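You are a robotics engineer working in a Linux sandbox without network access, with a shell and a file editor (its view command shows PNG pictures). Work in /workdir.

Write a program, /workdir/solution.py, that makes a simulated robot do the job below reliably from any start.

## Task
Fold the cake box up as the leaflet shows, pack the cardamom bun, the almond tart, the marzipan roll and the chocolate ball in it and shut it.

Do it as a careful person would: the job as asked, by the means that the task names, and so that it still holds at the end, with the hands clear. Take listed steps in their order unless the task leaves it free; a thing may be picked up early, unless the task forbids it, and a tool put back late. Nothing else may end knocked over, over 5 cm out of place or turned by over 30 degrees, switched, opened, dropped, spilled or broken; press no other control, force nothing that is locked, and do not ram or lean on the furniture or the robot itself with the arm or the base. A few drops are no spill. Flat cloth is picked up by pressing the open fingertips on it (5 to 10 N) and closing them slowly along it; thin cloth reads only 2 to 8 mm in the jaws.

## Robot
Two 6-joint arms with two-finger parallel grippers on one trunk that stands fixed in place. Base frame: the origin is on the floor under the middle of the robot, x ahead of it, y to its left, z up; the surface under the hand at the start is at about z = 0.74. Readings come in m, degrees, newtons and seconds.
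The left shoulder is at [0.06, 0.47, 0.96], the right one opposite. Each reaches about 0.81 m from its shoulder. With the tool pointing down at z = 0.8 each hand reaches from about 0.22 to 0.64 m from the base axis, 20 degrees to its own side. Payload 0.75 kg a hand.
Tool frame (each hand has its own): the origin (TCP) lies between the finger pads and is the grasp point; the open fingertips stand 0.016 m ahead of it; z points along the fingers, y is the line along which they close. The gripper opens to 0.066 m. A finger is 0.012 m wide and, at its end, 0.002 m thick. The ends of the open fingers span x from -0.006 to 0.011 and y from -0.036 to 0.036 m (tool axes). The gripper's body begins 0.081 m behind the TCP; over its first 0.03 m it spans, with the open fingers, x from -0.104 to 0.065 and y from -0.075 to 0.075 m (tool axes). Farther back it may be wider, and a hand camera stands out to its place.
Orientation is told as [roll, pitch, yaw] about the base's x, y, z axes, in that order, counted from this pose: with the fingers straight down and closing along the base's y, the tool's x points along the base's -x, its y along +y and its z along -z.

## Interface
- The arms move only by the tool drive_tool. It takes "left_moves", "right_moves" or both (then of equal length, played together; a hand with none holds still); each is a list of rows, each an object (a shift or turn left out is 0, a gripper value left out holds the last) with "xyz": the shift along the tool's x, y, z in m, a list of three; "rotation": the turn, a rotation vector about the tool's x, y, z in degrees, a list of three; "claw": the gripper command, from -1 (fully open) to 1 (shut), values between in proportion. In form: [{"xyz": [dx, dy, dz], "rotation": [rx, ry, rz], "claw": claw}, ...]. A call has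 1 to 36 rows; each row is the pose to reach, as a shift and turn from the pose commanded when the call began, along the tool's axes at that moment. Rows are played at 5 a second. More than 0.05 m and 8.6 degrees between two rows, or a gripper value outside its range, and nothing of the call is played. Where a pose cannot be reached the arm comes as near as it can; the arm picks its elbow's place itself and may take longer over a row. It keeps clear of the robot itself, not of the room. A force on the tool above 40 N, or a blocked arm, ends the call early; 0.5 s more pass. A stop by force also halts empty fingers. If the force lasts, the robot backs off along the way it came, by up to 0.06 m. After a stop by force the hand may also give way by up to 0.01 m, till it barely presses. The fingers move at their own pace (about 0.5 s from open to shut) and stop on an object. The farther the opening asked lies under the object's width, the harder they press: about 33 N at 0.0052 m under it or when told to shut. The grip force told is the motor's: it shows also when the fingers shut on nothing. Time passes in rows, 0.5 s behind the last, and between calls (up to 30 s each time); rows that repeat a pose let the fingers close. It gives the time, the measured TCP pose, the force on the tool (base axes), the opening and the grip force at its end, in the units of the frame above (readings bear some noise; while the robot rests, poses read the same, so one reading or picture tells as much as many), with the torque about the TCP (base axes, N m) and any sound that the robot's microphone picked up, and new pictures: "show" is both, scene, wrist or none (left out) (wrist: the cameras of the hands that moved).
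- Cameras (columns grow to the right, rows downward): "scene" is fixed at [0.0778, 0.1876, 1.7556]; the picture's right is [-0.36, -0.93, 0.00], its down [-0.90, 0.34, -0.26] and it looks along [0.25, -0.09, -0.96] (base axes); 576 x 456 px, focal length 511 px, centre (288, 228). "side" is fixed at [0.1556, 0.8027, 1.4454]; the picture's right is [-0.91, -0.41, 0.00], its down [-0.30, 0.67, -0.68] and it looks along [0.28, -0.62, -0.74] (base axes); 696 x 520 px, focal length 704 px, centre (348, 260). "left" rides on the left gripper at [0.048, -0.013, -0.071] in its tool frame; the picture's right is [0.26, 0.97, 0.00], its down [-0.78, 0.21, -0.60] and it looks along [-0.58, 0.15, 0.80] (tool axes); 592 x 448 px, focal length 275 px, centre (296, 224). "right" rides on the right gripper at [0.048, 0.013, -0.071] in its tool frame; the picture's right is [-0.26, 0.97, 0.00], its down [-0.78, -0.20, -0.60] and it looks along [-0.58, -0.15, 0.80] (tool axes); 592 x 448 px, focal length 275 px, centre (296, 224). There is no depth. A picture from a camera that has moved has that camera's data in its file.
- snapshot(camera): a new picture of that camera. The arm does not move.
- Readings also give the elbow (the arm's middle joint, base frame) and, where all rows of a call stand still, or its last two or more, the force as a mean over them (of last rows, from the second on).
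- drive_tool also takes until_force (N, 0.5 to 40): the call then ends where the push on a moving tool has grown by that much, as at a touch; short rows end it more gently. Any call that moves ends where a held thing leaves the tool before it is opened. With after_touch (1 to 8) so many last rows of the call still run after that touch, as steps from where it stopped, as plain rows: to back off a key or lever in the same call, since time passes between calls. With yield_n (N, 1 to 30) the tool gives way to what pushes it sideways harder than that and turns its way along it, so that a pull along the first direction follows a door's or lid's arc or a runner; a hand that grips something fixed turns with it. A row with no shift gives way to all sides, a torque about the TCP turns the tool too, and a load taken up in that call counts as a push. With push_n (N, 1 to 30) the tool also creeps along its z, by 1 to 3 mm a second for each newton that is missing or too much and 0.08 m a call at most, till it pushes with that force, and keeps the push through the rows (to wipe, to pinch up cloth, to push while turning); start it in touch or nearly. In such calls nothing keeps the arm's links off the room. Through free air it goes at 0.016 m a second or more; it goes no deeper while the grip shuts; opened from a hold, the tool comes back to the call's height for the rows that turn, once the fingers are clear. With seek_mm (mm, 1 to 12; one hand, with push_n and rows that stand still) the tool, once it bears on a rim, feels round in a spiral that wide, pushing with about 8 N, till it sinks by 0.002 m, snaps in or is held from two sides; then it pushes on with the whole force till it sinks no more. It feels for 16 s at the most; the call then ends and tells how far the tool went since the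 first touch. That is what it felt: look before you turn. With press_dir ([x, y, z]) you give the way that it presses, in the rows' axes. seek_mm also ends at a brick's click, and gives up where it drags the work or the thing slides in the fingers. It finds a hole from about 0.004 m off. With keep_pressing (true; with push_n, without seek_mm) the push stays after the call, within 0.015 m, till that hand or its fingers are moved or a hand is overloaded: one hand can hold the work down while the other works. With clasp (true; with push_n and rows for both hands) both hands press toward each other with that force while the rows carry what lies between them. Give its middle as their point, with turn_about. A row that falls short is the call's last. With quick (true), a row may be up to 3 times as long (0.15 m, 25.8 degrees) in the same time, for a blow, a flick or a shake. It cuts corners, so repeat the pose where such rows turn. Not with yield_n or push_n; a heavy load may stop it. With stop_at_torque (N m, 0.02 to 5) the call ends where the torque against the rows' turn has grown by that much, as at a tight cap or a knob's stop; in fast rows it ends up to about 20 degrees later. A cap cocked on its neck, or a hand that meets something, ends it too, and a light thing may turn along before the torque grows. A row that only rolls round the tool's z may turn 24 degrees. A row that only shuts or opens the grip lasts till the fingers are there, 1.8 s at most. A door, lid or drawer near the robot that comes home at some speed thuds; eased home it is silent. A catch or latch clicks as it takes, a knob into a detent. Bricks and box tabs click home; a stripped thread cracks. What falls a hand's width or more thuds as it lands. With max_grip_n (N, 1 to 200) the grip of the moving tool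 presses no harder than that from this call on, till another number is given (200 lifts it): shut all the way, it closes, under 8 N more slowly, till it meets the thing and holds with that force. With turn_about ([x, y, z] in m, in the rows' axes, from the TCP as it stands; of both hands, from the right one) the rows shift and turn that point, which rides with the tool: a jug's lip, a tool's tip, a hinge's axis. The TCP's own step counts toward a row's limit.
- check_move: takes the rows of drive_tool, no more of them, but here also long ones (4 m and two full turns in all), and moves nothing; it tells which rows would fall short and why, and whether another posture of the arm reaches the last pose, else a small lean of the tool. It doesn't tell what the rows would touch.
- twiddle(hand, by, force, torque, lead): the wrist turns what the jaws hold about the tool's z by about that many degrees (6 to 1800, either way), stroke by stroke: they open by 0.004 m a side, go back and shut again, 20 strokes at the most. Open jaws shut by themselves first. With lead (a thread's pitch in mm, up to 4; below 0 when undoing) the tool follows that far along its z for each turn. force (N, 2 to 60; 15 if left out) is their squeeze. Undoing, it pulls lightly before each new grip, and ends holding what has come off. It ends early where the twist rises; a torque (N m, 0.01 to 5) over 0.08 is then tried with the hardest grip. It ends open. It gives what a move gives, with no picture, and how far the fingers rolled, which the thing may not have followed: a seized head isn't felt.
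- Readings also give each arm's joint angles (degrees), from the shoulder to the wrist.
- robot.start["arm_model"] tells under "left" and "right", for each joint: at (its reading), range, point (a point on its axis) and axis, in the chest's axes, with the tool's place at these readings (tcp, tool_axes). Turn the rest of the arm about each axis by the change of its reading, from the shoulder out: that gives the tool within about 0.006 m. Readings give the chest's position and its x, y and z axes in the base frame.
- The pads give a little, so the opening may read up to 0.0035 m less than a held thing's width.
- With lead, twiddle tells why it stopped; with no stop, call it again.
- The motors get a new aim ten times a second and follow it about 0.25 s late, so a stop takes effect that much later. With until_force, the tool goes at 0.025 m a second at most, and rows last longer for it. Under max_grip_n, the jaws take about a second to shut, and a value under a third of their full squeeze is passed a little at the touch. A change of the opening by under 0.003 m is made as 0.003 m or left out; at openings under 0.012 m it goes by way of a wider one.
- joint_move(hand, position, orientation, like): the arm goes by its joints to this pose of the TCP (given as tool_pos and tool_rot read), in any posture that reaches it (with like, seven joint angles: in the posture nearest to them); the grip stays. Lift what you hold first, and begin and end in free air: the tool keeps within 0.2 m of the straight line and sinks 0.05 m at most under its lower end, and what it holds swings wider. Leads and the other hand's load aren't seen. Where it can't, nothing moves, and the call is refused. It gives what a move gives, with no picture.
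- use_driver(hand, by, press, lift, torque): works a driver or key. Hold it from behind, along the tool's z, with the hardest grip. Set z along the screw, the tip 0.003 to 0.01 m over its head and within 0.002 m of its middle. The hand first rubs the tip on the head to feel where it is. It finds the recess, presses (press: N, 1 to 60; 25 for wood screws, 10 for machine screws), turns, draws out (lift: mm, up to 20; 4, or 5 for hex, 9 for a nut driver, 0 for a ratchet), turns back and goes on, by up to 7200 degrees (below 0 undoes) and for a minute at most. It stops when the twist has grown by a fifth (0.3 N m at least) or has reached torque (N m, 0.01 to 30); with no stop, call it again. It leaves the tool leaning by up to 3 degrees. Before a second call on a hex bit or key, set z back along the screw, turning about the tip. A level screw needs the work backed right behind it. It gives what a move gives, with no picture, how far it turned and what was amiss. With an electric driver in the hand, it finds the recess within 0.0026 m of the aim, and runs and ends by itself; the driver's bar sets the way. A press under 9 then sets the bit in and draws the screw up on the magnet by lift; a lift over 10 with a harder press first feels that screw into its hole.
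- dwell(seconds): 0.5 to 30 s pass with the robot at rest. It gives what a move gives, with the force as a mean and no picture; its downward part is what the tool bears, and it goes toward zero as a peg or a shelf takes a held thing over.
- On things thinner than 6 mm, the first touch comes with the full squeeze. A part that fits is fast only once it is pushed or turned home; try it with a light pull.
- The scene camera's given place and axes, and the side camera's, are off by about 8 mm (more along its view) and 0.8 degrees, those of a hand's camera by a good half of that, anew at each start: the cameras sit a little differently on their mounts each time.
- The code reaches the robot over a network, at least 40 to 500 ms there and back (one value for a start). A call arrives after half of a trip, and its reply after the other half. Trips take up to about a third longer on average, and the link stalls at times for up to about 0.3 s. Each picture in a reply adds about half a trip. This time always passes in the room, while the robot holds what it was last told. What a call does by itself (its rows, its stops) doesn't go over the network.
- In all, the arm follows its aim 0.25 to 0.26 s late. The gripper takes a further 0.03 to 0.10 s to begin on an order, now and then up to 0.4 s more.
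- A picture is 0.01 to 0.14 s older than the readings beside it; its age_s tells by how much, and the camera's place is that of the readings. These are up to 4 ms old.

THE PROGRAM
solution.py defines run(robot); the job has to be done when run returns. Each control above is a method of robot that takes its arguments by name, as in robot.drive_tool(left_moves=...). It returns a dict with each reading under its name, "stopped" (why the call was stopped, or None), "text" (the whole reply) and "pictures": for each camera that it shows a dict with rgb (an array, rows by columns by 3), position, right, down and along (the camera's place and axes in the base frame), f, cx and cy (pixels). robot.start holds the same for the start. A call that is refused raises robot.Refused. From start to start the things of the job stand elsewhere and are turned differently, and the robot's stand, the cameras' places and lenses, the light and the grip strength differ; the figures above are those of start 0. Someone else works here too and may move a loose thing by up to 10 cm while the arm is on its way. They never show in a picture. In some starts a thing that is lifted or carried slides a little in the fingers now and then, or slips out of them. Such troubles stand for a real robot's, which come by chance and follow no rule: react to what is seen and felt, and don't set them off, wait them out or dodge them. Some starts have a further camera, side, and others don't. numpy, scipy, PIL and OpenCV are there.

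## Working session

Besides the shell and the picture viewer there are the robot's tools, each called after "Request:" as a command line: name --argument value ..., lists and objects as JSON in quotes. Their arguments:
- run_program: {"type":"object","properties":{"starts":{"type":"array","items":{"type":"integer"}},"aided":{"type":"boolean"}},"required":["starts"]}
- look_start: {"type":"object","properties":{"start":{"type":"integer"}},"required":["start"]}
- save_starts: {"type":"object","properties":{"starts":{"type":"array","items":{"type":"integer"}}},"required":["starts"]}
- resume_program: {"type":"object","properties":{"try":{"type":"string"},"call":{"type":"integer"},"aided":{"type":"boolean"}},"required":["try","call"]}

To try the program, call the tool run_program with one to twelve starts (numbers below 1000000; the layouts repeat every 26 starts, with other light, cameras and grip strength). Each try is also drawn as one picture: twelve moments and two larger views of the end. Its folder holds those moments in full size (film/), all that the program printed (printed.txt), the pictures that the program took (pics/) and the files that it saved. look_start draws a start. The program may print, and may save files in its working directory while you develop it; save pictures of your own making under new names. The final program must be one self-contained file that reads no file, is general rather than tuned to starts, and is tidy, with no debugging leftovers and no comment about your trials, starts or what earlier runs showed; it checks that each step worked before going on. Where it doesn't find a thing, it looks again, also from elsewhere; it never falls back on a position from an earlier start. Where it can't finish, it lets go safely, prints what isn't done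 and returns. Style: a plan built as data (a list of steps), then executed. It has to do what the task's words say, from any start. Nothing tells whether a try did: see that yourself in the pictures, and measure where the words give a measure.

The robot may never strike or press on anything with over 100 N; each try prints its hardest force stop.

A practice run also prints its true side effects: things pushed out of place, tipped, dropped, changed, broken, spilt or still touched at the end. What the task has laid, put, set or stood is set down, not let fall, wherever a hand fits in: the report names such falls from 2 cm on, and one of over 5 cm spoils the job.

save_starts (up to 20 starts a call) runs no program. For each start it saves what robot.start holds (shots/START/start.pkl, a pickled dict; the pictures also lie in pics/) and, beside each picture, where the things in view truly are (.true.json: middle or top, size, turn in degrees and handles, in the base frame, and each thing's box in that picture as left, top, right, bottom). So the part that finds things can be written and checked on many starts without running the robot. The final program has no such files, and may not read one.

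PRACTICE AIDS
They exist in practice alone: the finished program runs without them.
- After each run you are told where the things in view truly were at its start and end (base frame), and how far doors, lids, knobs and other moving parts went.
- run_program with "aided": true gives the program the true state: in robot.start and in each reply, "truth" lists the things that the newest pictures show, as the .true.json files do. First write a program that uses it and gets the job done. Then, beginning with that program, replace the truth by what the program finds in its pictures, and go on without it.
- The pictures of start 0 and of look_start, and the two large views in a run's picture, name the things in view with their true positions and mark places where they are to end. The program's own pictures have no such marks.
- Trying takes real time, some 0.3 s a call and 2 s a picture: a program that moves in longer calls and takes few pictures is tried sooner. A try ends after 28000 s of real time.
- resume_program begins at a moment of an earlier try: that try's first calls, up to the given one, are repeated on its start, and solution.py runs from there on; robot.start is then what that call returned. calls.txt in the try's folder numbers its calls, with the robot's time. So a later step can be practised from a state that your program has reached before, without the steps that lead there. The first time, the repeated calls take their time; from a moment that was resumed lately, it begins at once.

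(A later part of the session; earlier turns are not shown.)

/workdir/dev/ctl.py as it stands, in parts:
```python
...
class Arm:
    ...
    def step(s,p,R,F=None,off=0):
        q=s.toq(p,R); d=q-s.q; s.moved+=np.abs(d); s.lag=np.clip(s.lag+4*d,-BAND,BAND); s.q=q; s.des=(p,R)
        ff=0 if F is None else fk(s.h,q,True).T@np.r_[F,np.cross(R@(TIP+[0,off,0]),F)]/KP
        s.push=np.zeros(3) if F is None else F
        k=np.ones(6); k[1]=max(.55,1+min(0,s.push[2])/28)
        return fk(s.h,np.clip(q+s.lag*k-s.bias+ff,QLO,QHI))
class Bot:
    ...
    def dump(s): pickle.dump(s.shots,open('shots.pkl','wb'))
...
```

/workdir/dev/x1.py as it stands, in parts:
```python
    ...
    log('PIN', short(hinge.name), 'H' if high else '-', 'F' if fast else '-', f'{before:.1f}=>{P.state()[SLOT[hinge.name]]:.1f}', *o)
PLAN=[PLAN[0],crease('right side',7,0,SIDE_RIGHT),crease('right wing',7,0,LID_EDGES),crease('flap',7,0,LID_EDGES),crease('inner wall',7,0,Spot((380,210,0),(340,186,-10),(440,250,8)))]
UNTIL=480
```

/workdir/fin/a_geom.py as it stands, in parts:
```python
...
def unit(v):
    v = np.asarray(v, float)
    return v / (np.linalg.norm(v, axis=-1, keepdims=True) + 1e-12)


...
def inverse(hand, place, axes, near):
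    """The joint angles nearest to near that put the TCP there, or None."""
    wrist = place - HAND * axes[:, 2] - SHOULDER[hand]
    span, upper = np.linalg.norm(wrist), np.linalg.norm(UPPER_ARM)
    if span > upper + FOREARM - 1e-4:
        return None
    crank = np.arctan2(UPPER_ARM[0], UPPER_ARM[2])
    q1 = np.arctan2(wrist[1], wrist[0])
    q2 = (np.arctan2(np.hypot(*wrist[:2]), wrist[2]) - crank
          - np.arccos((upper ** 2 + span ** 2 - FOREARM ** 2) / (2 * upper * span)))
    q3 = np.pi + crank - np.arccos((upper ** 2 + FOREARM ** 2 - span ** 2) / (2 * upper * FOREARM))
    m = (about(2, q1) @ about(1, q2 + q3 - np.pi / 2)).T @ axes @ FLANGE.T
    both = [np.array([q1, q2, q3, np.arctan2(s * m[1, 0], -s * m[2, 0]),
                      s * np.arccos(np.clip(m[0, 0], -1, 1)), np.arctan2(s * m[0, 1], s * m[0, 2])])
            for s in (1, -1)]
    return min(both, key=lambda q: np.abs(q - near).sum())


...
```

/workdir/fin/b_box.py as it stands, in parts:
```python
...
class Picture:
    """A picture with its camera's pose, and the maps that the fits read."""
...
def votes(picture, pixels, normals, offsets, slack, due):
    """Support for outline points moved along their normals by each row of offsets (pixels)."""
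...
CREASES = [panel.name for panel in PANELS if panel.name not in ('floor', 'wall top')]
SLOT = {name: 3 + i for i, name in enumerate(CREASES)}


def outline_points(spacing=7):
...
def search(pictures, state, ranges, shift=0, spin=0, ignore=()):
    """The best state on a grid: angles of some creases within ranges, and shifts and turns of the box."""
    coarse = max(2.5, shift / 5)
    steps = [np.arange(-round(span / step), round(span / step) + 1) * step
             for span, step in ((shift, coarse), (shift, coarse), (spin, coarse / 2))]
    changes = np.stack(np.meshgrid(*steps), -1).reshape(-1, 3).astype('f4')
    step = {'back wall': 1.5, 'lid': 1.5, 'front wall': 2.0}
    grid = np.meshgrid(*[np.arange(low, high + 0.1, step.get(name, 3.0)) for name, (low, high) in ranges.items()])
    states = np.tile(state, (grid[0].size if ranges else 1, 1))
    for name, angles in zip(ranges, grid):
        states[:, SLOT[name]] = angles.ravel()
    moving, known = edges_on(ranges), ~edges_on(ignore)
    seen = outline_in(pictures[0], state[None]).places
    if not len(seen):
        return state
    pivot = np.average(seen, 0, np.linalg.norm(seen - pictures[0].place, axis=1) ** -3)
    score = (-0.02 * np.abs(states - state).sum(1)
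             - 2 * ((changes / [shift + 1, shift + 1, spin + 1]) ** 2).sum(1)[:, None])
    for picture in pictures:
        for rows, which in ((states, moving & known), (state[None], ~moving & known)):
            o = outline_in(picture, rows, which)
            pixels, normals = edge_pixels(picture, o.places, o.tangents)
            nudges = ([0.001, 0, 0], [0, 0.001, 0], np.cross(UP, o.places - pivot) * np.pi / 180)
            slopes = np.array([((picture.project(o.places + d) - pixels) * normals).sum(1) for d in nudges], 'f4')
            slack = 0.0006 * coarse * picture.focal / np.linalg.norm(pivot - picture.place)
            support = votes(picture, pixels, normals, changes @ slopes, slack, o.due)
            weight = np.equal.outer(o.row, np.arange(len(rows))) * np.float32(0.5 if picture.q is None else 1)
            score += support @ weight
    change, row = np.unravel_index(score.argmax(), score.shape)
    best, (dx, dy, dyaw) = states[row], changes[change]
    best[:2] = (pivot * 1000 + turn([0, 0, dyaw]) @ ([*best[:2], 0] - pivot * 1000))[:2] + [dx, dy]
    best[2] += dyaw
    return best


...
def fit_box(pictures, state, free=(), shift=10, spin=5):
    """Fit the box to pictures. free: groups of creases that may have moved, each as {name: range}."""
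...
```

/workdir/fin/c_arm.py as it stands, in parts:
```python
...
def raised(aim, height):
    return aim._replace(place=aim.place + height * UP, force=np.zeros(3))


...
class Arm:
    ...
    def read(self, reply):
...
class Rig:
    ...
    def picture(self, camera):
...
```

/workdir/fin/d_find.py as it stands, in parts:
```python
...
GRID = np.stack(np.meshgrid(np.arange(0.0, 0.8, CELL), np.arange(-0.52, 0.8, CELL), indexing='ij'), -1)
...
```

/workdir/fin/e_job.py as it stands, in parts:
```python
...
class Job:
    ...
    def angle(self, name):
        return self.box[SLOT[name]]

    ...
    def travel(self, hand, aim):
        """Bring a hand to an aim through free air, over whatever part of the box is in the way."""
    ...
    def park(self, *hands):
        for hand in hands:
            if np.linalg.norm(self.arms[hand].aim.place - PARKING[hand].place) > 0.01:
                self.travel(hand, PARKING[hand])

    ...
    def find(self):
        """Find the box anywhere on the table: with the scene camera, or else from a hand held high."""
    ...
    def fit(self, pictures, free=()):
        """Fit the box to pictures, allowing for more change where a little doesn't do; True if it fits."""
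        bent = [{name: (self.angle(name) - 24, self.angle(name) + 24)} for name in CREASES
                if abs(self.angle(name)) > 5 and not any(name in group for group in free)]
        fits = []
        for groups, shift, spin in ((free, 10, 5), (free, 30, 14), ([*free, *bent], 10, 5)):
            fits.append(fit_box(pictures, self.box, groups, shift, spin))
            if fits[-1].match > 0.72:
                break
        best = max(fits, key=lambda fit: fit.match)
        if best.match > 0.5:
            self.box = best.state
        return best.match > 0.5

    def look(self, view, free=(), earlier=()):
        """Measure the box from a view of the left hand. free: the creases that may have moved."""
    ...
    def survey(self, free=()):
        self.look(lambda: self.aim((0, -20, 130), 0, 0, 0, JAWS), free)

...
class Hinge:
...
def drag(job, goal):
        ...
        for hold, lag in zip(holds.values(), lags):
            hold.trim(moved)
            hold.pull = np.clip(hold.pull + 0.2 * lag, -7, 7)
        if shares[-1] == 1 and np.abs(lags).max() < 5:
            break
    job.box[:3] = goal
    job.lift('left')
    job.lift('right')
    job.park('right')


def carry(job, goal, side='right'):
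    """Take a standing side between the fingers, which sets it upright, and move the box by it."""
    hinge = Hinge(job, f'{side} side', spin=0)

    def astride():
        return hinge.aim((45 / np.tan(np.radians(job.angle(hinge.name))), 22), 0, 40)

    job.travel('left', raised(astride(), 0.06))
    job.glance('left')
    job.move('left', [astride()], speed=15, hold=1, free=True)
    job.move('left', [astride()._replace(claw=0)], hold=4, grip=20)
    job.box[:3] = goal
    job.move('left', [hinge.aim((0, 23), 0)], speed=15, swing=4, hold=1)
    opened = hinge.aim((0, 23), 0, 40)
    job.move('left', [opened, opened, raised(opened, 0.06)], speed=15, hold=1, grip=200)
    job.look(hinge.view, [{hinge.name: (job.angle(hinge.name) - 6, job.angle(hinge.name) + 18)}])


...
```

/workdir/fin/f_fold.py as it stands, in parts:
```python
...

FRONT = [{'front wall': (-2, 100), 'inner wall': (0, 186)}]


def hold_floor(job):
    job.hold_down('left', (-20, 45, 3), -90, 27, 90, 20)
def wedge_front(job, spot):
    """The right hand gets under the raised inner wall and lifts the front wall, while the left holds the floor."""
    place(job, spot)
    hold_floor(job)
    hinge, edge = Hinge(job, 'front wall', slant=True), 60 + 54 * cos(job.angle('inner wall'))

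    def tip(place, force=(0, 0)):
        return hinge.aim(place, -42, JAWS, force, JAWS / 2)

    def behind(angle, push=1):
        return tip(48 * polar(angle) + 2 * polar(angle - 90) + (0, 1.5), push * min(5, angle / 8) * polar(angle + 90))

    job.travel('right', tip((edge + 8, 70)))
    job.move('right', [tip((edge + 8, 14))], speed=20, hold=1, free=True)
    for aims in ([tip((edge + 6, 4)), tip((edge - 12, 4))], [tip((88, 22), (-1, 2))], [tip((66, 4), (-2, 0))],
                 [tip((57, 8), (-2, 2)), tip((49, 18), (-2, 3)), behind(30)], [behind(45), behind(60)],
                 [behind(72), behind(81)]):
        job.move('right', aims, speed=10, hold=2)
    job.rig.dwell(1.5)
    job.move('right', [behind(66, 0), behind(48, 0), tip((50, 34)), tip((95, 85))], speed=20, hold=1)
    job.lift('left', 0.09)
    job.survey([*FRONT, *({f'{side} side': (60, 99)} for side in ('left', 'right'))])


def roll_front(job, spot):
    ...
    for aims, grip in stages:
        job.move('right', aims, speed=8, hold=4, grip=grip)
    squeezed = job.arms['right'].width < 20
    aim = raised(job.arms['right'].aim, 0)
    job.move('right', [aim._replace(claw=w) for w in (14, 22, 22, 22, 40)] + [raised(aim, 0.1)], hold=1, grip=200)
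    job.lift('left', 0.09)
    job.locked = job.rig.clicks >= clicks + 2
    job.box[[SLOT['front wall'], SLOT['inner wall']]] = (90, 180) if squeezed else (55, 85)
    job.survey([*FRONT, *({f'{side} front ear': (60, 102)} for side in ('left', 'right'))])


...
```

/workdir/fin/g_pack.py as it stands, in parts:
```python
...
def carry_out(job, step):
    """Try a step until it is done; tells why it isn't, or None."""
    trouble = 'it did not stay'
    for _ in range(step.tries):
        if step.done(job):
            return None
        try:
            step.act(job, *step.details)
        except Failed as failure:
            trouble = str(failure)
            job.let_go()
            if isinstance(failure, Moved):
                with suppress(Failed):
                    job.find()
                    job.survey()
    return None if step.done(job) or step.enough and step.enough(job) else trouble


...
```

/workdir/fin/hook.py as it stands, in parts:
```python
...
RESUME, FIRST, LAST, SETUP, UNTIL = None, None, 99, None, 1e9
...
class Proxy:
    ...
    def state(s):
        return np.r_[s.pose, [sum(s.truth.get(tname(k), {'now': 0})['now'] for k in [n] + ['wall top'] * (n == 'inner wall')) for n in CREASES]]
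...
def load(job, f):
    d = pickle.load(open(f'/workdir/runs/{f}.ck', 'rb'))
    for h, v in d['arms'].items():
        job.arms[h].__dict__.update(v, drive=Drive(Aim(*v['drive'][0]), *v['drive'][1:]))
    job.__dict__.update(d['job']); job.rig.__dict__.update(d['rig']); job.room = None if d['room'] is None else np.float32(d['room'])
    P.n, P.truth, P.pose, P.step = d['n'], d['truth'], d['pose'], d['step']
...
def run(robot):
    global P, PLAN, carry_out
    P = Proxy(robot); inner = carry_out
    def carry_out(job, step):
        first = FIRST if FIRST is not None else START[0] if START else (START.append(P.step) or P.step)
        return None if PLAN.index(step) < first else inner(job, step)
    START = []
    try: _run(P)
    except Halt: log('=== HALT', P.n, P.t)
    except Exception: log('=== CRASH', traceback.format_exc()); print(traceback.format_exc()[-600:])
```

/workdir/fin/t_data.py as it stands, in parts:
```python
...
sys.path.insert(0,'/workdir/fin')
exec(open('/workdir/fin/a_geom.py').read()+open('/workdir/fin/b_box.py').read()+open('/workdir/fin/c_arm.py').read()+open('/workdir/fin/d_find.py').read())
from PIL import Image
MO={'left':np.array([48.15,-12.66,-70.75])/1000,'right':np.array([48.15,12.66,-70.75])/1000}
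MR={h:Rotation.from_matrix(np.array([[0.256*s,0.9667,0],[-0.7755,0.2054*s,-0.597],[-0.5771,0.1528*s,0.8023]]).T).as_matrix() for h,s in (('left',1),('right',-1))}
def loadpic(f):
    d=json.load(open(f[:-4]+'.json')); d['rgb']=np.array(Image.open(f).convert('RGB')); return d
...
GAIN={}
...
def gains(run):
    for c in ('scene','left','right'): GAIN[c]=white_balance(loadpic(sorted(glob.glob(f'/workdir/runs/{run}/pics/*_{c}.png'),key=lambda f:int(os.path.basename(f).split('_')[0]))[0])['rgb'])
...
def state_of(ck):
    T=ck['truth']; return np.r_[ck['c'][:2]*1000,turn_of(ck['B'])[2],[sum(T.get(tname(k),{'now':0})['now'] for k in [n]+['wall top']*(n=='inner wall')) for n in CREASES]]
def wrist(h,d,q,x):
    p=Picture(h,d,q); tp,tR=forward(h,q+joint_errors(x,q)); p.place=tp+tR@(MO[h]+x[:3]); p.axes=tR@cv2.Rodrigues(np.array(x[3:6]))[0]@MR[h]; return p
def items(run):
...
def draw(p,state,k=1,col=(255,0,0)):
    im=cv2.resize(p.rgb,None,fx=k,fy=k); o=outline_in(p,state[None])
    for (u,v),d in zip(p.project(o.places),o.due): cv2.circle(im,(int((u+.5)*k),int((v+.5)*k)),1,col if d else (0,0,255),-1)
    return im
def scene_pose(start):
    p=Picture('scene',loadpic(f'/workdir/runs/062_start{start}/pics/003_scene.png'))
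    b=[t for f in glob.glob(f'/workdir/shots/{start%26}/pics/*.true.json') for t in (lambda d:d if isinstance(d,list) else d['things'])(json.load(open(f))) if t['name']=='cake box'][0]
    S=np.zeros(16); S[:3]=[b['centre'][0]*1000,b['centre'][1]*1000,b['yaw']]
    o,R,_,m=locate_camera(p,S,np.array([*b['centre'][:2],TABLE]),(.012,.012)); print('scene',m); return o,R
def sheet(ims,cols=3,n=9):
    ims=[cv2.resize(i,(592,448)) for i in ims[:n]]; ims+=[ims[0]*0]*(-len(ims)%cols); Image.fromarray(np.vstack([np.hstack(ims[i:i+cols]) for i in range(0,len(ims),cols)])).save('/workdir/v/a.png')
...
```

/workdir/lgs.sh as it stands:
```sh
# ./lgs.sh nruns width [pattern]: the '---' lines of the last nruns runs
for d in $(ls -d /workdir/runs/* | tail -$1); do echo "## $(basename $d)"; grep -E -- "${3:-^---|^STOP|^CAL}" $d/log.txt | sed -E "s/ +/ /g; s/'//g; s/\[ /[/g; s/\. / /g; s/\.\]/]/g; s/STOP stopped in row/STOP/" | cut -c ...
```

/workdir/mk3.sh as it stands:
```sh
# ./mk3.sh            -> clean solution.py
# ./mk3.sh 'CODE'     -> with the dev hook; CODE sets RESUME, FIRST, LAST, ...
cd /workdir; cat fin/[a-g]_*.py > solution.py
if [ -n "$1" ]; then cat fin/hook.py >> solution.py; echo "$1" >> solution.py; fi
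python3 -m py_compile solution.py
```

```bash
cd /workdir; cat > dev/conv.py <<'EOF'
"old checkpoint -> new: python3 dev/conv.py 071_start48/1693 48 step"
import sys; A=sys.argv[1:]; __name__='x'
exec(open('/workdir/fin/t_data.py').read())
ck=pickle.load(open(f'/workdir/runs/{A[0]}.ck','rb')); gains(f'062_start{A[1]}'); S=state_of(ck)
arms={h:dict(hand=h,calibration=a['x'],sliding=a['sl']*np.ones(6),q=a['qm'],force=a['F'],torque=a['T'],width=a['w']*1000,squeeze=a['gf'],bias=a['bias'],
  drive=((a['des'][0],a['des'][1],None,a.get('push',np.zeros(3)),0),a['q'],a['lag'],a['cmd'])) for h,a in ck['arm'].items()}
pickle.dump(dict(arms=arms,job=dict(box=S),room=np.full(GRID.shape[:2],100,'i1'),n=ck['n'],truth=ck['truth'],pose=list(S[:3]),step=int(A[2]),rig=dict(clicks=0,scene_pose=scene_pose(int(A[1])),gains=dict(GAIN))),open(f'/workdir/runs/{A[0]}n.ck','wb'))
print(dict(zip(['x','y','yaw']+CREASES,S.round())), {h:a['des'][0].round(3) for h,a in ck['arm'].items()})
EOF
python3 dev/conv.py 071_start48/1693 48 13; python3 dev/conv.py 065_start45/1354 45 16; python3 dev/conv.py 062_start45/1181 45 13;  python3 dev/conv.py 062_start28/989 28 13
python3 - <<'EOF'
p='/workdir/fin/hook.py'; s=open(p).read()
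s=s.replace("    P = Proxy(robot); inner = carry_out\n","    P = Proxy(robot); inner = carry_out\n    if 'CONFIG' in globals(): globals().update(CONFIG(robot.start['time_s']))\n")
open(p,'w').write(s)
p='/workdir/dev/x1.py'; s=open(p).read()
s=s.replace("PLAN=[PLAN[0]","PLAN1=[PLAN[0]").replace("UNTIL=480","CONFIG=lambda t: dict(RESUME='071_start48/1693n') if t>1 else dict(PLAN=PLAN1,UNTIL=480)")
open(p,'w').write(s)
EOF
./mk3.sh "$(cat dev/x1.py)"
```

```text
scene 0.9331103678929766
{'x': np.float64(334.0), 'y': np.float64(111.0), 'yaw': np.float64(-5.0), 'front wall': np.float64(0.0), 'inner wall': np.float64(12.0), 'back wall': np.float64(0.0), 'lid': np.float64(0.0), 'flap': np.float64(60.0), 'right side': np.float64(88.0), 'right front ear': np.float64(80.0), 'right back ear': np.float64(80.0), 'right wing': np.float64(88.0), 'left side': np.float64(88.0), 'left front ear': np.float64(72.0), 'left back ear': np.float64(82.0), 'left wing': np.float64(90.0)} {'left': array([0.426, 0.102, 0.823]), 'right': array([ 0.3 , -0.35,  0.98])}
scene 0.8937007874015748
{'x': np.float64(335.0), 'y': np.float64(112.0), 'yaw': np.float64(-5.0), 'front wall': np.float64(90.0), 'inner wall': np.float64(179.0), 'back wall': np.float64(-0.0), 'lid': np.float64(0.0), 'flap': np.float64(99.0), 'right side': np.float64(89.0), 'right front ear': np.float64(90.0), 'right back ear': np.float64(80.0), 'right wing': np.float64(89.0), 'left side': np.float64(90.0), 'left front ear': np.float64(90.0), 'left back ear': np.float64(83.0), 'left wing': np.float64(88.0)} {'left': array([0.426, 0.102, 0.823]), 'right': array([ 0.3 , -0.25,  0.98])}
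scene 0.8937007874015748
{'x': np.float64(334.0), 'y': np.float64(109.0), 'yaw': np.float64(-5.0), 'front wall': np.float64(0.0), 'inner wall': np.float64(12.0), 'back wall': np.float64(-0.0), 'lid': np.float64(0.0), 'flap': np.float64(73.0), 'right side': np.float64(87.0), 'right front ear': np.float64(83.0), 'right back ear': np.float64(80.0), 'right wing': np.float64(89.0), 'left side': np.float64(89.0), 'left front ear': np.float64(86.0), 'left back ear': np.float64(83.0), 'left wing': np.float64(74.0)} {'left': array([0.426, 0.102, 0.823]), 'right': array([ 0.3 , -0.35,  0.98])}
scene 0.959866220735786
{'x': np.float64(335.0), 'y': np.float64(108.0), 'yaw': np.float64(-5.0), 'front wall': np.float64(0.0), 'inner wall': np.float64(15.0), 'back wall': np.float64(0.0), 'lid': np.float64(0.0), 'flap': np.float64(85.0), 'right side': np.float64(87.0), 'right front ear': np.float64(83.0), 'right back ear': np.float64(82.0), 'right wing': np.float64(77.0), 'left side': np.float64(89.0), 'left front ear': np.float64(85.0), 'left back ear': np.float64(70.0), 'left wing': np.float64(76.0)} {'left': array([0.426, 0.102, 0.823]), 'right': array([ 0.3 , -0.35,  0.98])}
```

Request:
resume_program --try "071_start48" --call 1693 --aided true

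```text
start 48: the program did not end by itself; ended at 1513 s after 51 calls; force stops 6, the hardest at 48 N; side effects: none; picture: runs/073_start48/film.png
truly, at the start (base frame, m): cake box middle [0.378, 0.155, 0.741], turned 2.0 degrees; cardamom bun middle [0.369, -0.141, 0.757], turned -163.0 degrees; cake box inside top [0.378, 0.156, 0.743], turned 2.0 degrees; almond tart middle [0.316, -0.253, 0.757], turned -79.0 degrees; marzipan roll middle [0.399, -0.229, 0.756], turned -68.0 degrees; chocolate ball middle [0.288, -0.162, 0.759], turned -163.0 degrees; cake box front wall middle [0.381, 0.052, 0.741], turned to -0.0 degrees (shut 90.0, open 0.0); cake box left side middle [0.26, 0.151, 0.741], turned to -0.0 degrees (shut 90.0, open 0.0); cake box wall top middle [0.382, 0.022, 0.741], turned to -0.0 degrees (shut 90.0, open 0.0); cake box left front ear middle [0.263, 0.049, 0.741], turned to -0.0 degrees (shut 90.0, open 0.0); cake box inner wall middle [0.383, -0.008, 0.741], turned to -0.0 degrees (shut 90.0, open 0.0); cake tray middle [0.344, -0.198, 0.745], turned -163.0 degrees; cake box back wall middle [0.375, 0.258, 0.741], turned to -0.0 degrees (shut 90.0, open 0.0); cake box right side middle [0.496, 0.159, 0.741], turned to -0.0 degrees (shut 90.0, open 0.0); cake box right front ear middle [0.499, 0.056, 0.741], turned to -0.0 degrees (shut 90.0, open 0.0); cake box left back ear middle [0.257, 0.253, 0.741], turned to 0.0 degrees (shut 90.0, open 0.0)
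truly, at the end (base frame, m): cake box middle [0.357, 0.211, 0.742], turned 1.0 degrees; cardamom bun middle [0.369, -0.141, 0.757], turned -163.0 degrees; cake box inside top [0.357, 0.212, 0.743], turned 1.0 degrees; almond tart middle [0.316, -0.253, 0.757], turned -79.0 degrees; marzipan roll middle [0.399, -0.229, 0.756], turned -68.0 degrees; chocolate ball middle [0.288, -0.162, 0.759], turned -163.0 degrees; cake box inner wall middle [0.358, 0.083, 0.81], turned to 5.4 degrees (shut 90.0, open 0.0); cake box wall top middle [0.358, 0.097, 0.784], turned to 10.9 degrees (shut 90.0, open 0.0); cake box front wall middle [0.358, 0.116, 0.761], turned to 47.6 degrees (shut 90.0, open 0.0); cake box right front ear middle [0.424, 0.133, 0.772], turned to 80.2 degrees (shut 90.0, open 0.0); cake box left front ear middle [0.288, 0.13, 0.773], turned to 76.3 degrees (shut 90.0, open 0.0); cake box right side middle [0.452, 0.212, 0.768], turned to 82.4 degrees (shut 90.0, open 0.0); cake box left side middle [0.26, 0.21, 0.768], turned to 77.8 degrees (shut 90.0, open 0.0); cake box right back ear middle [0.422, 0.29, 0.772], turned to 80.3 degrees (shut 90.0, open 0.0); cake box left back ear middle [0.286, 0.291, 0.773], turned to 74.7 degrees (shut 90.0, open 0.0); cake box back wall middle [0.356, 0.314, 0.742], turned to -0.0 degrees (shut 90.0, open 0.0)
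truly, parts that move: cake box front wall turns from 90 (shut) to 0 (open) degrees: -0 at the start, -0 to 91.2 on the way, 47.6 at the end; cake box left side turns from 90 (shut) to 0 (open) degrees: -0 at the start, -0 to 90.3 on the way, 77.8 at the end; cake box wall top turns from 90 (shut) to 0 (open) degrees: -0 at the start, -0 to 16.5 on the way, 10.9 at the end; cake box left front ear turns from 90 (shut) to 0 (open) degrees: -0 at the start, -0 to 94.2 on the way, 76.3 at the end; cake box inner wall turns from 90 (shut) to 0 (open) degrees: -0 at the start, -0 to 8.9 on the way, 5.4 at the end; cake box back wall turns from 90 (shut) to 0 (open) degrees: -0 at the start, -0 to 0.3 on the way, -0 at the end; cake box right side turns from 90 (shut) to 0 (open) degrees: -0 at the start, -0 to 90.9 on the way, 82.4 at the end; cake box right front ear turns from 90 (shut) to 0 (open) degrees: -0 at the start, -0 to 97.3 on the way, 80.2 at the end
```

```bash
cd /workdir; cat runs/073_start48/printed.txt | tail -5; tail -32 runs/073_start48/log.txt | cut -c1-170; tail -3 runs/073_start48/calls.txt
```

```text
=== STEP 13 lift the front wall 1693 t1462
  1695 travel<carry l 1463.4 [92.6 0.9 80.6] e -0.3 0.9 -1.4 / -0.5 0.5 -0.1 ff 0 0 0 F 13 -14 -3 b 7 w 40.0 0.0
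  FIT 1696 ['l'] 5 match 0.84 0.1 1.1 0.3 cpu 0.0
GLANCE l 1696 t1463 334 111 -5 d 0.1 1.1 0.3 iw12 f60 rs88 rfe80 rbe80 rw88 ls88 lfe72 lbe82 lw90 
  1698 carry<place l 1465.5 [92.8 0.8 21.5] e 0.0 0.8 -0.5 / -0.6 0.2 0.6 ff 0 0 0 F 2 -3 4 b -0 w 40.0 0.1
  1700 carry<place l 1467.3 [90.9 2.2 19.3] e -1.9 2.2 -2.7 / -0.4 0.6 0.7 ff 0 0 0 F -10 8 4 b -7 w 1.9 26.3
  1702 carry<place l 1469.8 [90.8 -0.1 20.3] e -0.6 -0.1 -2.7 / -0.7 0.5 -0.0 ff 0 0 0 F 14 -10 -7 b 2 w 1.9 19.3
  1704 carry<place l 1472.1 [90.4 1.2 80.6] e -1.0 1.2 -2.4 / -0.8 0.9 0.0 ff 0 0 0 F -1 -0 -8 b -2 w 40.0 0.0
  1706 travel<look l 1474.8 [8.8 1.1 122.5] e 2.4 1.1 2.5 / -0.7 -0.5 0.5 ff 0 0 0 F 9 -11 -4 b 2 w 65.9 0.1
  FIT 1708 ['l', 's'] 10 match 0.76 -0.6 -6.7 0.6 cpu 0.1
--- carry<place 1708 t1475 359 210 0 d 0.8 -1.3 0.1 iw12 f60 rs88 rfe80 rbe80 rw88 ls88 lfe72 lbe82 lw90 
  1710 travel<land l 1479.6 [-19.8 42.5 83.5] e 0.2 -2.5 0.5 / -1.4 0.5 0.2 ff 0 0 0 F 2 -2 6 b -2 w 0.0 26.0
  FIT 1711 ['l'] 5 match 0.70 -0.6 -2.3 -0.4 cpu 0.0
GLANCE l 1711 t1480 359 209 0 d 0.2 -3.5 -0.3 iw12 f60 rs88 rfe80 rbe80 rw88 ls88 lfe72 lbe82 lw90 
  1713 land<hold_down l 1481.3 [-20.6 41.7 13.2] e -0.6 -3.3 0.2 / -0.9 0.5 -0.5 ff 0 0 0 F -7 4 7 b -7 w 0.0 25.9
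  1715 land<hold_down l 1482.6 [-18.3 41.5 4.5] e 1.7 -3.5 1.5 / -0.5 0.1 -0.4 ff 0 0 0 F -7 5 8 b -1 w 0.0 25.8
  1717 build<hold_down l 1483.7 [-17.4 43.4 1.5] e 2.6 -1.6 -1.5 / 0.0 -0.9 -1.9 ff 0 0 -14 F -3 -0 12 b 8 w 0.0 26.1
  1719 build<hold_down l 1484.8 [-17.5 43.7 1.2] e 2.5 -1.3 -1.8 / 0.6 -1.2 -2.1 ff 0 0 -20 F 2 -5 16 b 21 w 0.0 25.2
  1721 travel<wedge_front r 1488.4 [-0.1 -197.3 66.4] e -0.1 0.4 -3.8 / -0.6 0.0 0.1 ff 0 0 0 F -9 -11 4 b -1 w 65.9 0.0
  1723 wedge_front<run r 1489.9 [-1.2 -196.6 13.5] e -0.9 0.9 -0.6 / -0.1 0.3 -0.3 ff 0 0 0 F -6 -9 5 b -3 w 65.9 0.1
  1725 wedge_front<run r 1491.8 [-2.1 -178.0 3.2] e -2.2 -0.5 -1.0 / -0.2 -0.1 0.1 ff 0 0 0 F -10 -13 4 b -3 w 65.9 0.1
  1727 wedge_front<run r 1493.5 [-4.6 -160.9 24.1] e -4.0 3.3 2.3 / 0.6 0.9 -0.4 ff -0 1 2 F -2 -4 -8 b -4 w 65.9 0.0
  1729 wedge_front<run r 1495.2 [-7.4 -137.9 4.4] e -7.4 4.5 0.5 / 0.2 0.4 0.2 ff -0 2 0 F -10 -15 4 b -3 w 65.9 0.1
  1731 wedge_front<run r 1497.1 [-5.4 -111.9 29.7] e -4.7 6.7 6.4 / 1.2 1.1 -0.7 ff -0 2 3 F -13 -21 4 b -4 w 65.9 0.1
  1733 wedge_front<run r 1499.1 [-12.6 -87.8 50.7] e -11.6 13.5 9.5 / 2.2 1.8 -0.6 ff -0 4 2 F -10 -21 2 b -5 w 65.9 0.0
  1735 wedge_front<run r 1500.8 [-18.8 -72.1 53.7] e -18.1 13.2 5.7 / 1.6 2.0 0.2 ff -0 5 1 F -14 -27 4 b -4 w 65.9 0.0
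  1738 wedge_front<run r 1505.2 [-2.1 -172.7 80.6] e -2.1 -1.1 -4.5 / -0.3 0.1 0.2 ff 0 0 0 F 10 14 -5 b -0 w 65.9 0.1
  1740 lift<wedge_front l 1507.1 [-21.0 43.4 94.0] e -1.0 -1.6 1.0 / -0.4 0.3 -0.7 ff 0 0 0 F -1 -1 -11 b -2 w 0.0 25.6
  1742 travel<look l 1512.3 [1.8 -17.9 130.9] e 1.8 2.1 0.9 / 0.2 -0.8 0.2 ff 0 0 0 F -9 11 -1 b -7 w 65.9 0.1
1742 1512.3 s drive_tool
1743 1512.4 s snapshot
1744 1512.6 s snapshot
```

```bash
cd /workdir; python3 - <<'EOF'
p='fin/b_box.py'; s=open(p).read()
s=s.replace("""            support = votes(picture, pixels, normals, changes @ slopes, slack, o.due)
            weight = np.equal.outer(o.row, np.arange(len(rows))) * np.float32(0.5 if picture.q is None else 1)
            score += support @ weight
""","""            support = np.pad(votes(picture, pixels, normals, changes @ slopes, slack, o.due), ((0, 0), (1, 0)))
            by_row = np.diff(support.cumsum(1)[:, np.searchsorted(o.row, np.arange(len(rows) + 1))])
            score += by_row * (0.5 if picture.q is None else 1)
""")
open(p,'w').write(s)
p='fin/f_fold.py'; s=open(p).read()
s=s.replace("push * min(5, angle / 8)","push * min(4, angle / 10)")
s=s.replace("job.survey([*FRONT, *({f'{side} side': (60, 99)} for side in ('left', 'right'))])","job.survey([{'front wall': (-2, 70), 'inner wall': (0, 60)}, *({f'{side} side': (60, 99)} for side in SIDES)])")
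s=s.replace("FRONT = [{'front wall': (-2, 100), 'inner wall': (0, 186)}]\n\n\n","SIDES = ('left', 'right')\n\n\n")
s=s.replace("job.survey([*FRONT, *({f'{side} front ear': (60, 102)} for side in ('left', 'right'))])","job.survey([{'front wall': (30, 100), 'inner wall': (12, 186)},\n                *({f'{side} front ear': (60, 102)} for side in SIDES)])")
open(p,'w').write(s)
EOF
cat > /tmp/t.py <<'EOF'
__name__='x'; exec(open('/workdir/fin/t_data.py').read()); import time,resource
ck=pickle.load(open('/workdir/runs/073_start48/1708.ck','rb')); S=ck['job']['box']; GAIN.update(ck['rig']['gains'])
fs=sorted(glob.glob('/workdir/runs/073_start48/pics/*.png'),key=lambda f:int(os.path.basename(f).split('_')[0]))[-2:]; print(fs)
d=loadpic(fs[0]); x=ck['arms']['left']['calibration']
A=unit([d['right'],d['down'],d['along']]).T; R=A@MR['left'].T; q=inverse('left',np.array(d['position'])-R@MO['left'],R,ck['arms']['left']['q'])
p=wrist('left',d,q,x); sc=Picture('scene',loadpic(fs[1])); sc.place,sc.axes=ck['rig']['scene_pose']
for free in ([{'front wall': (-2, 70), 'inner wall': (0, 60)},{'left side':(60,99)},{'right side':(60,99)}],[{'front wall': (30, 100), 'inner wall': (12, 186)},{'left side':(60,99)},{'right side':(60,99)}]):
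    t=time.time(); f=fit_box([p,sc],S,free); print(f.match,f.state.round(),time.time()-t,resource.getrusage(0).ru_maxrss)
sheet([draw(p,f.state),draw(sc,f.state)],2)
EOF
python3 /tmp/t.py
```

```text
['/workdir/runs/073_start48/pics/1808_left.png', '/workdir/runs/073_start48/pics/1809_scene.png']
0.8365384615384616 [356. 210.   1.  47.  18.   0.   0.  61.  83.  79.  81.  87.  78.  72.
  82.  89.] 0.34416818618774414 150152
0.8365384615384616 [356. 210.   1.  47.  18.   0.   0.  61.  83.  79.  81.  87.  78.  72.
  82.  89.] 0.926006555557251 221584
```

```bash
cd /workdir; sed -i "s#071_start48/1693n#073_start48/1708#" dev/x1.py; ./mk3.sh "$(cat dev/x1.py)"
```

```text
(no output)
```

Request:
resume_program --try "073_start48" --call 1708 --aided true

```text
start 48: the program ran to its end; ended at 1609 s after 124 calls; force stops 0; side effects: none; picture: runs/074_start48/film.png
truly, at the start (base frame, m): cake box middle [0.378, 0.155, 0.741], turned 2.0 degrees; cardamom bun middle [0.369, -0.141, 0.757], turned -163.0 degrees; cake box inside top [0.378, 0.156, 0.743], turned 2.0 degrees; almond tart middle [0.316, -0.253, 0.757], turned -79.0 degrees; marzipan roll middle [0.399, -0.229, 0.756], turned -68.0 degrees; chocolate ball middle [0.288, -0.162, 0.759], turned -163.0 degrees; cake box front wall middle [0.381, 0.052, 0.741], turned to -0.0 degrees (shut 90.0, open 0.0); cake box left side middle [0.26, 0.151, 0.741], turned to -0.0 degrees (shut 90.0, open 0.0); cake box wall top middle [0.382, 0.022, 0.741], turned to -0.0 degrees (shut 90.0, open 0.0); cake box left front ear middle [0.263, 0.049, 0.741], turned to -0.0 degrees (shut 90.0, open 0.0); cake box inner wall middle [0.383, -0.008, 0.741], turned to -0.0 degrees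 (shut 90.0, open 0.0); cake tray middle [0.344, -0.198, 0.745], turned -163.0 degrees; cake box back wall middle [0.375, 0.258, 0.741], turned to -0.0 degrees (shut 90.0, open 0.0); cake box right side middle [0.496, 0.159, 0.741], turned to -0.0 degrees (shut 90.0, open 0.0); cake box right front ear middle [0.499, 0.056, 0.741], turned to -0.0 degrees (shut 90.0, open 0.0); cake box left back ear middle [0.257, 0.253, 0.741], turned to 0.0 degrees (shut 90.0, open 0.0)
truly, at the end (base frame, m): cake box middle [0.334, 0.125, 0.741], turned -7.0 degrees; cardamom bun middle [0.369, -0.141, 0.757], turned -163.0 degrees; cake box inside top [0.334, 0.127, 0.743], turned -7.0 degrees; almond tart middle [0.316, -0.253, 0.757], turned -79.0 degrees; marzipan roll middle [0.399, -0.229, 0.756], turned -68.0 degrees; chocolate ball middle [0.288, -0.162, 0.759], turned -163.0 degrees; cake box inner wall middle [0.323, 0.029, 0.813], turned to 8.0 degrees (shut 90.0, open 0.0); cake box wall top middle [0.321, 0.017, 0.786], turned to 55.6 degrees (shut 90.0, open 0.0); cake box left front ear middle [0.262, 0.058, 0.769], turned to 86.0 degrees (shut 90.0, open 0.0); cake box front wall middle [0.323, 0.033, 0.762], turned to 51.3 degrees (shut 90.0, open 0.0); cake box left side middle [0.242, 0.136, 0.768], turned to 88.3 degrees (shut 90.0, open 0.0); cake box right front ear middle [0.388, 0.043, 0.769], turned to 85.6 degrees (shut 90.0, open 0.0); cake box right side middle [0.426, 0.115, 0.768], turned to 87.9 degrees (shut 90.0, open 0.0); cake box left back ear middle [0.279, 0.217, 0.769], turned to 67.9 degrees (shut 90.0, open 0.0); cake box right back ear middle [0.406, 0.196, 0.769], turned to 80.1 degrees (shut 90.0, open 0.0); cake box lid flap middle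 [0.366, 0.407, 0.761], turned to 60.1 degrees (shut 90.0, open 0.0)
truly, parts that move: cake box front wall turns from 90 (shut) to 0 (open) degrees: -0 at the start, -0 to 90.5 on the way, 51.3 at the end; cake box left side turns from 90 (shut) to 0 (open) degrees: -0 at the start, -0 to 92 on the way, 88.3 at the end; cake box wall top turns from 90 (shut) to 0 (open) degrees: -0 at the start, -0 to 98.4 on the way, 55.6 at the end; cake box left front ear turns from 90 (shut) to 0 (open) degrees: -0 at the start, -0 to 90.1 on the way, 86 at the end; cake box inner wall turns from 90 (shut) to 0 (open) degrees: -0 at the start, -0 to 19.9 on the way, 8 at the end; cake box back wall turns from 90 (shut) to 0 (open) degrees: -0 at the start, -0.5 to 0.9 on the way, 0 at the end; cake box right side turns from 90 (shut) to 0 (open) degrees: -0 at the start, -0 to 90.5 on the way, 87.9 at the end; cake box right front ear turns from 90 (shut) to 0 (open) degrees: -0 at the start, -0 to 92.1 on the way, 85.6 at the end
Could not roll the inner wall over: the box has been moved.
Not done: roll the inner wall over; click its tabs home; raise the back wall and lid; pack the cardamom bun; pack the almond tart; pack the marzipan roll; pack the chocolate ball; shut the lid
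```

```bash
cd /workdir; ./lgs.sh 1 170 '^---|^STOP|^CAKE|^===|^TEXT|^SHORT'
```

```text
## 074_start48
=== STEP 13 lift the front wall 1708 t1475
--- survey<wedge_front 1744 t1512 357 211 1 d -0.0 -1.3 0.2 fw46 iw16 f60 rs82 rfe80 rbe80 rw88 ls78 lfe76(-4) lbe74(+8) lw90 
=== end None 1744 t1512 357 211 1 d -0.0 -1.3 0.2 fw46 iw16 f60 rs82 rfe80 rbe80 rw88 ls78 lfe76(-4) lbe74(+8) lw90 
=== STEP 14 roll the inner wall over 1744 t1512
--- carry<roll_front 1759 t1526 359 212 0 d -0.1 -0.4 0.1 fw43 iw16 f60 rs82 rfe80 rbe80 rw88 ls88 lfe84(-12) lbe74(+7) lw90 
SHORT left hand would fall short: row 6, 7 (row 6: the arm would meet the other arm; short by 0.005 m and 0.0 degrees; no clear posture reaches the last pose from here; i
--- FAILED 1769 Unreachable the left hand would fall short play<carry<roll_front<run<run
SHORT left hand would fall short: row 7, 8, 9, 10 (row 7: the arm would meet the other arm; short by 0.012 m and 0.0 degrees; no clear posture reaches the last pose from 
--- FAILED 1770 Unreachable the left hand would fall short play<let_go<run<run<<module>
SHORT left hand would fall short: row 7, 8, 9 (row 7: the arm would meet the other arm; short by 0.012 m and 0.0 degrees; no clear posture reaches the last pose from here
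--- FAILED 1771 Unreachable the left hand would fall short play<let_go<run<run<<module>
--- FAILED 1775 Moved the box has been moved glance<carry<roll_front<run<run
--- find 1780 t1546 336 164 -2 d 0.4 8.4 -0.2 fw53(-11) iw18 f60 rs83 rfe82(-3) rbe80 rw88 ls86(+3) lfe84(-12) lbe74(+7) lw89 
--- survey<run 1784 t1552 336 164 -2 d -0.3 -1.3 0.2 fw46 iw17 f60 rs83 rfe80 rbe80 rw88 ls86 lfe83(-10) lbe74(+7) lw89 
--- carry<roll_front 1799 t1565 333 109 -5 d 0.7 -0.8 0.0 fw44 iw17 f60 rs88 rfe84(-3) rbe80 rw88 ls86 lfe82(-9) lbe74(+7) lw89 
--- FAILED 1822 Unreachable the right hand does not reach [0.28 0.07 0.78] joints<follow<plan<roll_front<run
--- FAILED 1830 Moved the box has been moved glance<carry<roll_front<run<run
--- FAILED 1832 Unreachable the right hand does not reach [0.3 -0.35 0.98] joints<arc<travel<park<find
=== end the box has been moved 1832 t1609 334 125 -6 d -0.7 -18.8 1.1 fw51(-8) iw64(-45) f60 rs88 rfe86(-4) rbe80 rw88 ls88 lfe86(-12) lbe68(+13) lw89 
--- FAILED 1832 Unreachable the right hand does not reach [0.3 -0.35 0.98] joints<arc<travel<park<run
=== cpu 2 mem 148944
```

```bash
cd /workdir; awk '($1>=1800 && $1<=1832) || /^(---|GLANCE|  FIT)/ && $3>=1800' runs/074_start48/log.txt | cut -c1-170 | grep -v "^===" | tail -30; python3 - <<'EOF'
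import pickle,numpy as np
d=pickle.load(open('/workdir/runs/074_start48/1832.ck','rb')); print(np.degrees(d['arms']['right']['q']).round(), np.degrees(d['arms']['right']['calibration'][6:12]).round(1))
EOF
```

```text
  FIT 1747 ['l'] 5 match 0.79 -0.5 -1.8 0.0 cpu 0.0
  FIT 1759 ['l', 's'] 10 match 0.77 2.0 1.7 -0.5 cpu 0.1
  FIT 1762 ['l'] 5 match 0.92 -0.4 1.8 0.0 cpu 0.0
  FIT 1774 ['l'] 5 match 0.18 -1.8 4.6 -1.6 cpu 0.0
  FIT 1775 ['s'] 10 match 0.15 -0.7 13.8 3.7 cpu 0.0
  FIT 1784 ['l', 's'] 10 match 0.80 -0.7 -9.6 0.3 cpu 0.0
  FIT 1787 ['l'] 5 match 0.81 -0.3 2.0 0.1 cpu 0.0
  FIT 1799 ['l', 's'] 10 match 0.76 -1.3 -1.6 -0.1 cpu 0.1
  1801 travel<land l 1570.0 [-20.1 41.9 86.5] e -0.1 -3.1 3.5 / -1.1 0.1 -0.3 ff 0 0 0 F 11 -8 -7 b 0 w 0.0 25.6
  FIT 1802 ['l'] 5 match 0.68 -0.6 -2.0 -0.4 cpu 0.0
GLANCE l 1802 t1570 333 109 -5 d 0.0 -2.7 -0.3 fw44 iw17 f60 rs88 rfe84(-3) rbe80 rw88 ls86 lfe82(-9) lbe74(+7) lw89 
  1804 land<hold_down l 1571.7 [-20.9 40.7 13.6] e -0.9 -4.3 0.6 / -0.7 0.3 -0.4 ff 0 0 0 F -6 5 5 b -6 w 0.0 25.9
  1806 land<hold_down l 1573.0 [-18.8 39.8 5.0] e 1.2 -5.2 2.0 / -0.8 0.1 -0.5 ff 0 0 0 F -7 6 8 b 1 w 0.0 26.0
  1808 build<hold_down l 1574.1 [-18.5 42.4 0.9] e 1.5 -2.6 -2.1 / 0.0 -0.8 -2.0 ff 0 0 -14 F 2 -4 12 b 12 w 0.0 26.1
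  1810 build<hold_down l 1575.2 [-18.5 42.7 0.8] e 1.5 -2.3 -2.2 / 0.2 -1.0 -2.2 ff 0 0 -20 F 2 -4 17 b 18 w 0.0 26.2
  1814 travel<roll_front r 1583.2 [-50.4 -160.3 109.8] e -0.4 2.5 -1.2 / -0.0 -0.2 0.4 ff 0 0 0 F 2 1 5 b 3 w 0.0 23.6
  1816 roll_front<run r 1584.8 [-51.6 -163.0 48.4] e -1.6 -0.2 -2.6 / -0.3 -0.3 0.4 ff 0 0 0 F 2 2 4 b -2 w 0.0 24.6
  1818 roll_front<run r 1589.5 [-55.4 -62.8 75.9] e -5.4 -2.9 -5.7 / -0.9 0.3 0.5 ff -0 3 -3 F -5 -17 4 b -3 w 0.0 24.5
  1820 roll_front<run r 1591.8 [-52.6 -49.0 62.1] e -2.4 -3.3 -1.6 / -1.1 -0.3 0.8 ff -0 0 -4 F -6 -12 6 b -0 w 37.1 1.4
  1822 roll_front<run r 1594.2 [-50.3 -42.2 42.7] e -0.1 -3.8 -0.0 / -1.3 -0.1 0.6 ff 0 -0 -4 F -5 -14 8 b 2 w 41.3 0.6
--- FAILED 1822 Unreachable the right hand does not reach [0.28 0.07 0.78] joints<follow<plan<roll_front<run
  1824 let_go<run l 1597.0 [-18.9 56.4 97.2] e 1.1 0.1 1.9 / -0.1 0.5 0.1 ff 0 0 0 F 2 -1 -7 b -4 w 14.1 0.0
  1826 let_go<run r 1599.7 [-48.6 -40.3 132.9] e 0.2 -3.7 -5.6 / -1.3 0.2 0.2 ff 0 0 0 F -2 -2 -8 b -3 w 55.4 0.0
  1828 travel<carry l 1604.8 [93.4 2.3 81.9] e 1.0 2.3 -0.1 / 0.5 -0.4 0.4 ff 0 0 0 F -12 11 2 b -4 w 40.0 0.1
  FIT 1829 ['l'] 5 match 0.38 -2.2 -1.7 -1.2 cpu 0.0
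  FIT 1830 ['s'] 10 match 0.21 -0.9 4.3 -0.5 cpu 0.0
--- FAILED 1830 Moved the box has been moved glance<carry<roll_front<run<run
  1832 travel<park l 1609.2 [-62.1 314.0 242.1] e 0.6 4.9 2.1 / -0.4 -0.5 0.6 ff 0 0 0 F 12 -2 1 b 3 w 65.9 0.0
--- FAILED 1832 Unreachable the right hand does not reach [ 0.3  -0.35  0.98] joints<arc<travel<park<find
--- FAILED 1832 Unreachable the right hand does not reach [ 0.3  -0.35  0.98] joints<arc<travel<park<run
[  65.   39.   66. -174.  -66.   64.] [-0.4 -0.4 -0.   1.6 -0.3  3.7]
```

```bash
cd /workdir; python3 - <<'EOF'
def sub(p,*prs):
    s=open(p).read()
    for a,b in zip(prs[::2],prs[1::2]):
        assert s.count(a)==1,(p,a,s.count(a)); s=s.replace(a,b)
    open(p,'w').write(s)
open('/workdir/dev/sub.py','w').write('''def sub(p,*prs):
    p='/workdir/fin/'+p+'.py'; s=open(p).read()
    for a,b in zip(prs[::2],prs[1::2]):
        assert s.count(a)==1,(p,a,s.count(a)); s=s.replace(a,b)
    open(p,'w').write(s)
def cut(p,a,b,new):
    p='/workdir/fin/'+p+'.py'; s=open(p).read(); i=s.index(a); j=s.index(b,i) if b else len(s); open(p,'w').write(s[:i]+new+s[j:])
''')
exec(open('/workdir/dev/sub.py').read())
sub('a_geom',"key=lambda q: np.abs(q - near).sum())","key=lambda q: np.abs(q - near)[3:] @ [1, 9, 1])")
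sub('b_box',"""    step = {'back wall': 1.5, 'lid': 1.5, 'front wall': 2.0}
    grid = np.meshgrid(*[np.arange(low, high + 0.1, step.get(name, 3.0)) for name, (low, high) in ranges.items()])
""","""    step = {'back wall': 1.5, 'lid': 1.5, 'front wall': 2.0}
    grid = np.meshgrid(*[np.arange(low, high + 0.1, max(step.get(name, 3), (high - low) / 45))
                         for name, (low, high) in ranges.items()])
""","SLOT = {name: 3 + i for i, name in enumerate(CREASES)}\n","""SLOT = {name: 3 + i for i, name in enumerate(CREASES)}
CHAINS = [CREASES[:2], CREASES[2:4], *([name] for name in CREASES[4:])]
""")
cut('e_job',"        bent = [{name:","        fits = []","""        bent = [{name: (-3, 186 if name == 'inner wall' else 102) for name in chain} for chain in CHAINS
                if max(abs(self.angle(name)) for name in chain) > 5 and not any(chain[0] in group for group in free)]
""")
sub('e_job',"    job.travel('left', raised(astride(), 0.06))","    job.park('right')\n    job.travel('left', raised(astride(), 0.06))",
"job.look(hinge.view, [{hinge.name: (job.angle(hinge.name) - 6, job.angle(hinge.name) + 18)}])",
"""names = [hinge.name] + [f'{side} front ear'] * int(job.angle('front wall') > 20)
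    job.look(hinge.view, [{name: (job.angle(name) - 6, job.angle(name) + 18)} for name in names])""")
sub('g_pack',"""            if isinstance(failure, Moved):
                with suppress(Failed):
                    job.find()
                    job.survey()
""","""            with suppress(Failed):
                job.park('right')
                job.survey()
""")
EOF
sed -i "s#073_start48/1708#074_start48/1744#" dev/x1.py; sed -i "s#dict(RESUME='074_start48/1744')#dict(RESUME='074_start48/1744',FIRST=14)#" dev/x1.py; ./mk3.sh "$(cat dev/x1.py)"; python3 fin/t_dry.py 250 200 30 | tail -3
```

```text
--- NEAR ['q2'] right [0.361 0.141 0.752] [65. 67. 37. -5. 50. 11.]
--- NEAR ['q2'] right [0.291 0.155 0.766] [ 63.  67.  35.  24.  59. -56.]
dry 1701 s 1423 calls /tmp/tmpbp1s1mx5
```

Request:
resume_program --try "074_start48" --call 1744 --aided true

```text
start 48: the program ran to its end; ended at 2106 s after 410 calls; force stops 0; side effects: none; picture: runs/075_start48/film.png
truly, at the start (base frame, m): cake box middle [0.378, 0.155, 0.741], turned 2.0 degrees; cardamom bun middle [0.369, -0.141, 0.757], turned -163.0 degrees; cake box inside top [0.378, 0.156, 0.743], turned 2.0 degrees; almond tart middle [0.316, -0.253, 0.757], turned -79.0 degrees; marzipan roll middle [0.399, -0.229, 0.756], turned -68.0 degrees; chocolate ball middle [0.288, -0.162, 0.759], turned -163.0 degrees; cake box front wall middle [0.381, 0.052, 0.741], turned to -0.0 degrees (shut 90.0, open 0.0); cake box left side middle [0.26, 0.151, 0.741], turned to -0.0 degrees (shut 90.0, open 0.0); cake box wall top middle [0.382, 0.022, 0.741], turned to -0.0 degrees (shut 90.0, open 0.0); cake box left front ear middle [0.263, 0.049, 0.741], turned to -0.0 degrees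 (shut 90.0, open 0.0); cake box inner wall middle [0.383, -0.008, 0.741], turned to -0.0 degrees (shut 90.0, open 0.0); cake tray middle [0.344, -0.198, 0.745], turned -163.0 degrees; cake box back wall middle [0.375, 0.258, 0.741], turned to -0.0 degrees (shut 90.0, open 0.0); cake box right side middle [0.496, 0.159, 0.741], turned to -0.0 degrees (shut 90.0, open 0.0); cake box right front ear middle [0.499, 0.056, 0.741], turned to -0.0 degrees (shut 90.0, open 0.0); cake box left back ear middle [0.257, 0.253, 0.741], turned to 0.0 degrees (shut 90.0, open 0.0)
truly, at the end (base frame, m): cake box middle [0.332, 0.115, 0.741], turned -5.0 degrees; cardamom bun middle [0.347, -0.16, 0.757], turned -160.0 degrees; cake box inside top [0.332, 0.117, 0.743], turned -5.0 degrees; almond tart middle [0.316, -0.253, 0.757], turned -79.0 degrees; marzipan roll middle [0.399, -0.229, 0.756], turned -68.0 degrees; chocolate ball middle [0.288, -0.162, 0.759], turned -163.0 degrees; cake box lid flap middle [0.351, 0.329, 0.897], turned to 58.9 degrees (shut 90.0, open 0.0); cake box left lid wing middle [0.259, 0.279, 0.842], turned to 89.4 degrees (shut 90.0, open 0.0); cake box lid middle [0.347, 0.283, 0.825], turned to 3.9 degrees (shut 90.0, open 0.0); cake box right lid wing middle [0.433, 0.264, 0.842], turned to 87.7 degrees (shut 90.0, open 0.0); cake tray middle [0.344, -0.198, 0.745], turned -163.0 degrees; cake box back wall middle [0.34, 0.212, 0.759], turned to 40.1 degrees (shut 90.0, open 0.0); cake box left back ear middle [0.273, 0.197, 0.772], turned to 82.8 degrees (shut 90.0, open 0.0); cake box right back ear middle [0.405, 0.187, 0.772], turned to 80.9 degrees (shut 90.0, open 0.0); cake box left side middle [0.237, 0.123, 0.768], turned to 82.3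 degrees (shut 90.0, open 0.0); cake box right side middle [0.427, 0.107, 0.768], turned to 82.3 degrees (shut 90.0, open 0.0)
truly, parts that move: cake box front wall turns from 90 (shut) to 0 (open) degrees: -0 at the start, -0 to 90.5 on the way, 48.8 at the end; cake box left side turns from 90 (shut) to 0 (open) degrees: -0 at the start, -0 to 92 on the way, 82.3 at the end; cake box wall top turns from 90 (shut) to 0 (open) degrees: -0 at the start, -0 to 98.5 on the way, 51.2 at the end; cake box left front ear turns from 90 (shut) to 0 (open) degrees: -0 at the start, -0 to 90.1 on the way, 80.5 at the end; cake box inner wall turns from 90 (shut) to 0 (open) degrees: -0 at the start, -0 to 110.2 on the way, 59.6 at the end; cake box back wall turns from 90 (shut) to 0 (open) degrees: -0 at the start, -0.3 to 90.7 on the way, 40.1 at the end; cake box right side turns from 90 (shut) to 0 (open) degrees: -0 at the start, -0 to 90.5 on the way, 82.3 at the end; cake box right front ear turns from 90 (shut) to 0 (open) degrees: -0 at the start, -0 to 92.2 on the way, 80.5 at the end
Could not pack the cardamom bun: the box has been moved.
Not done: pack the cardamom bun; pack the almond tart; pack the marzipan roll; pack the chocolate ball; shut the lid
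```

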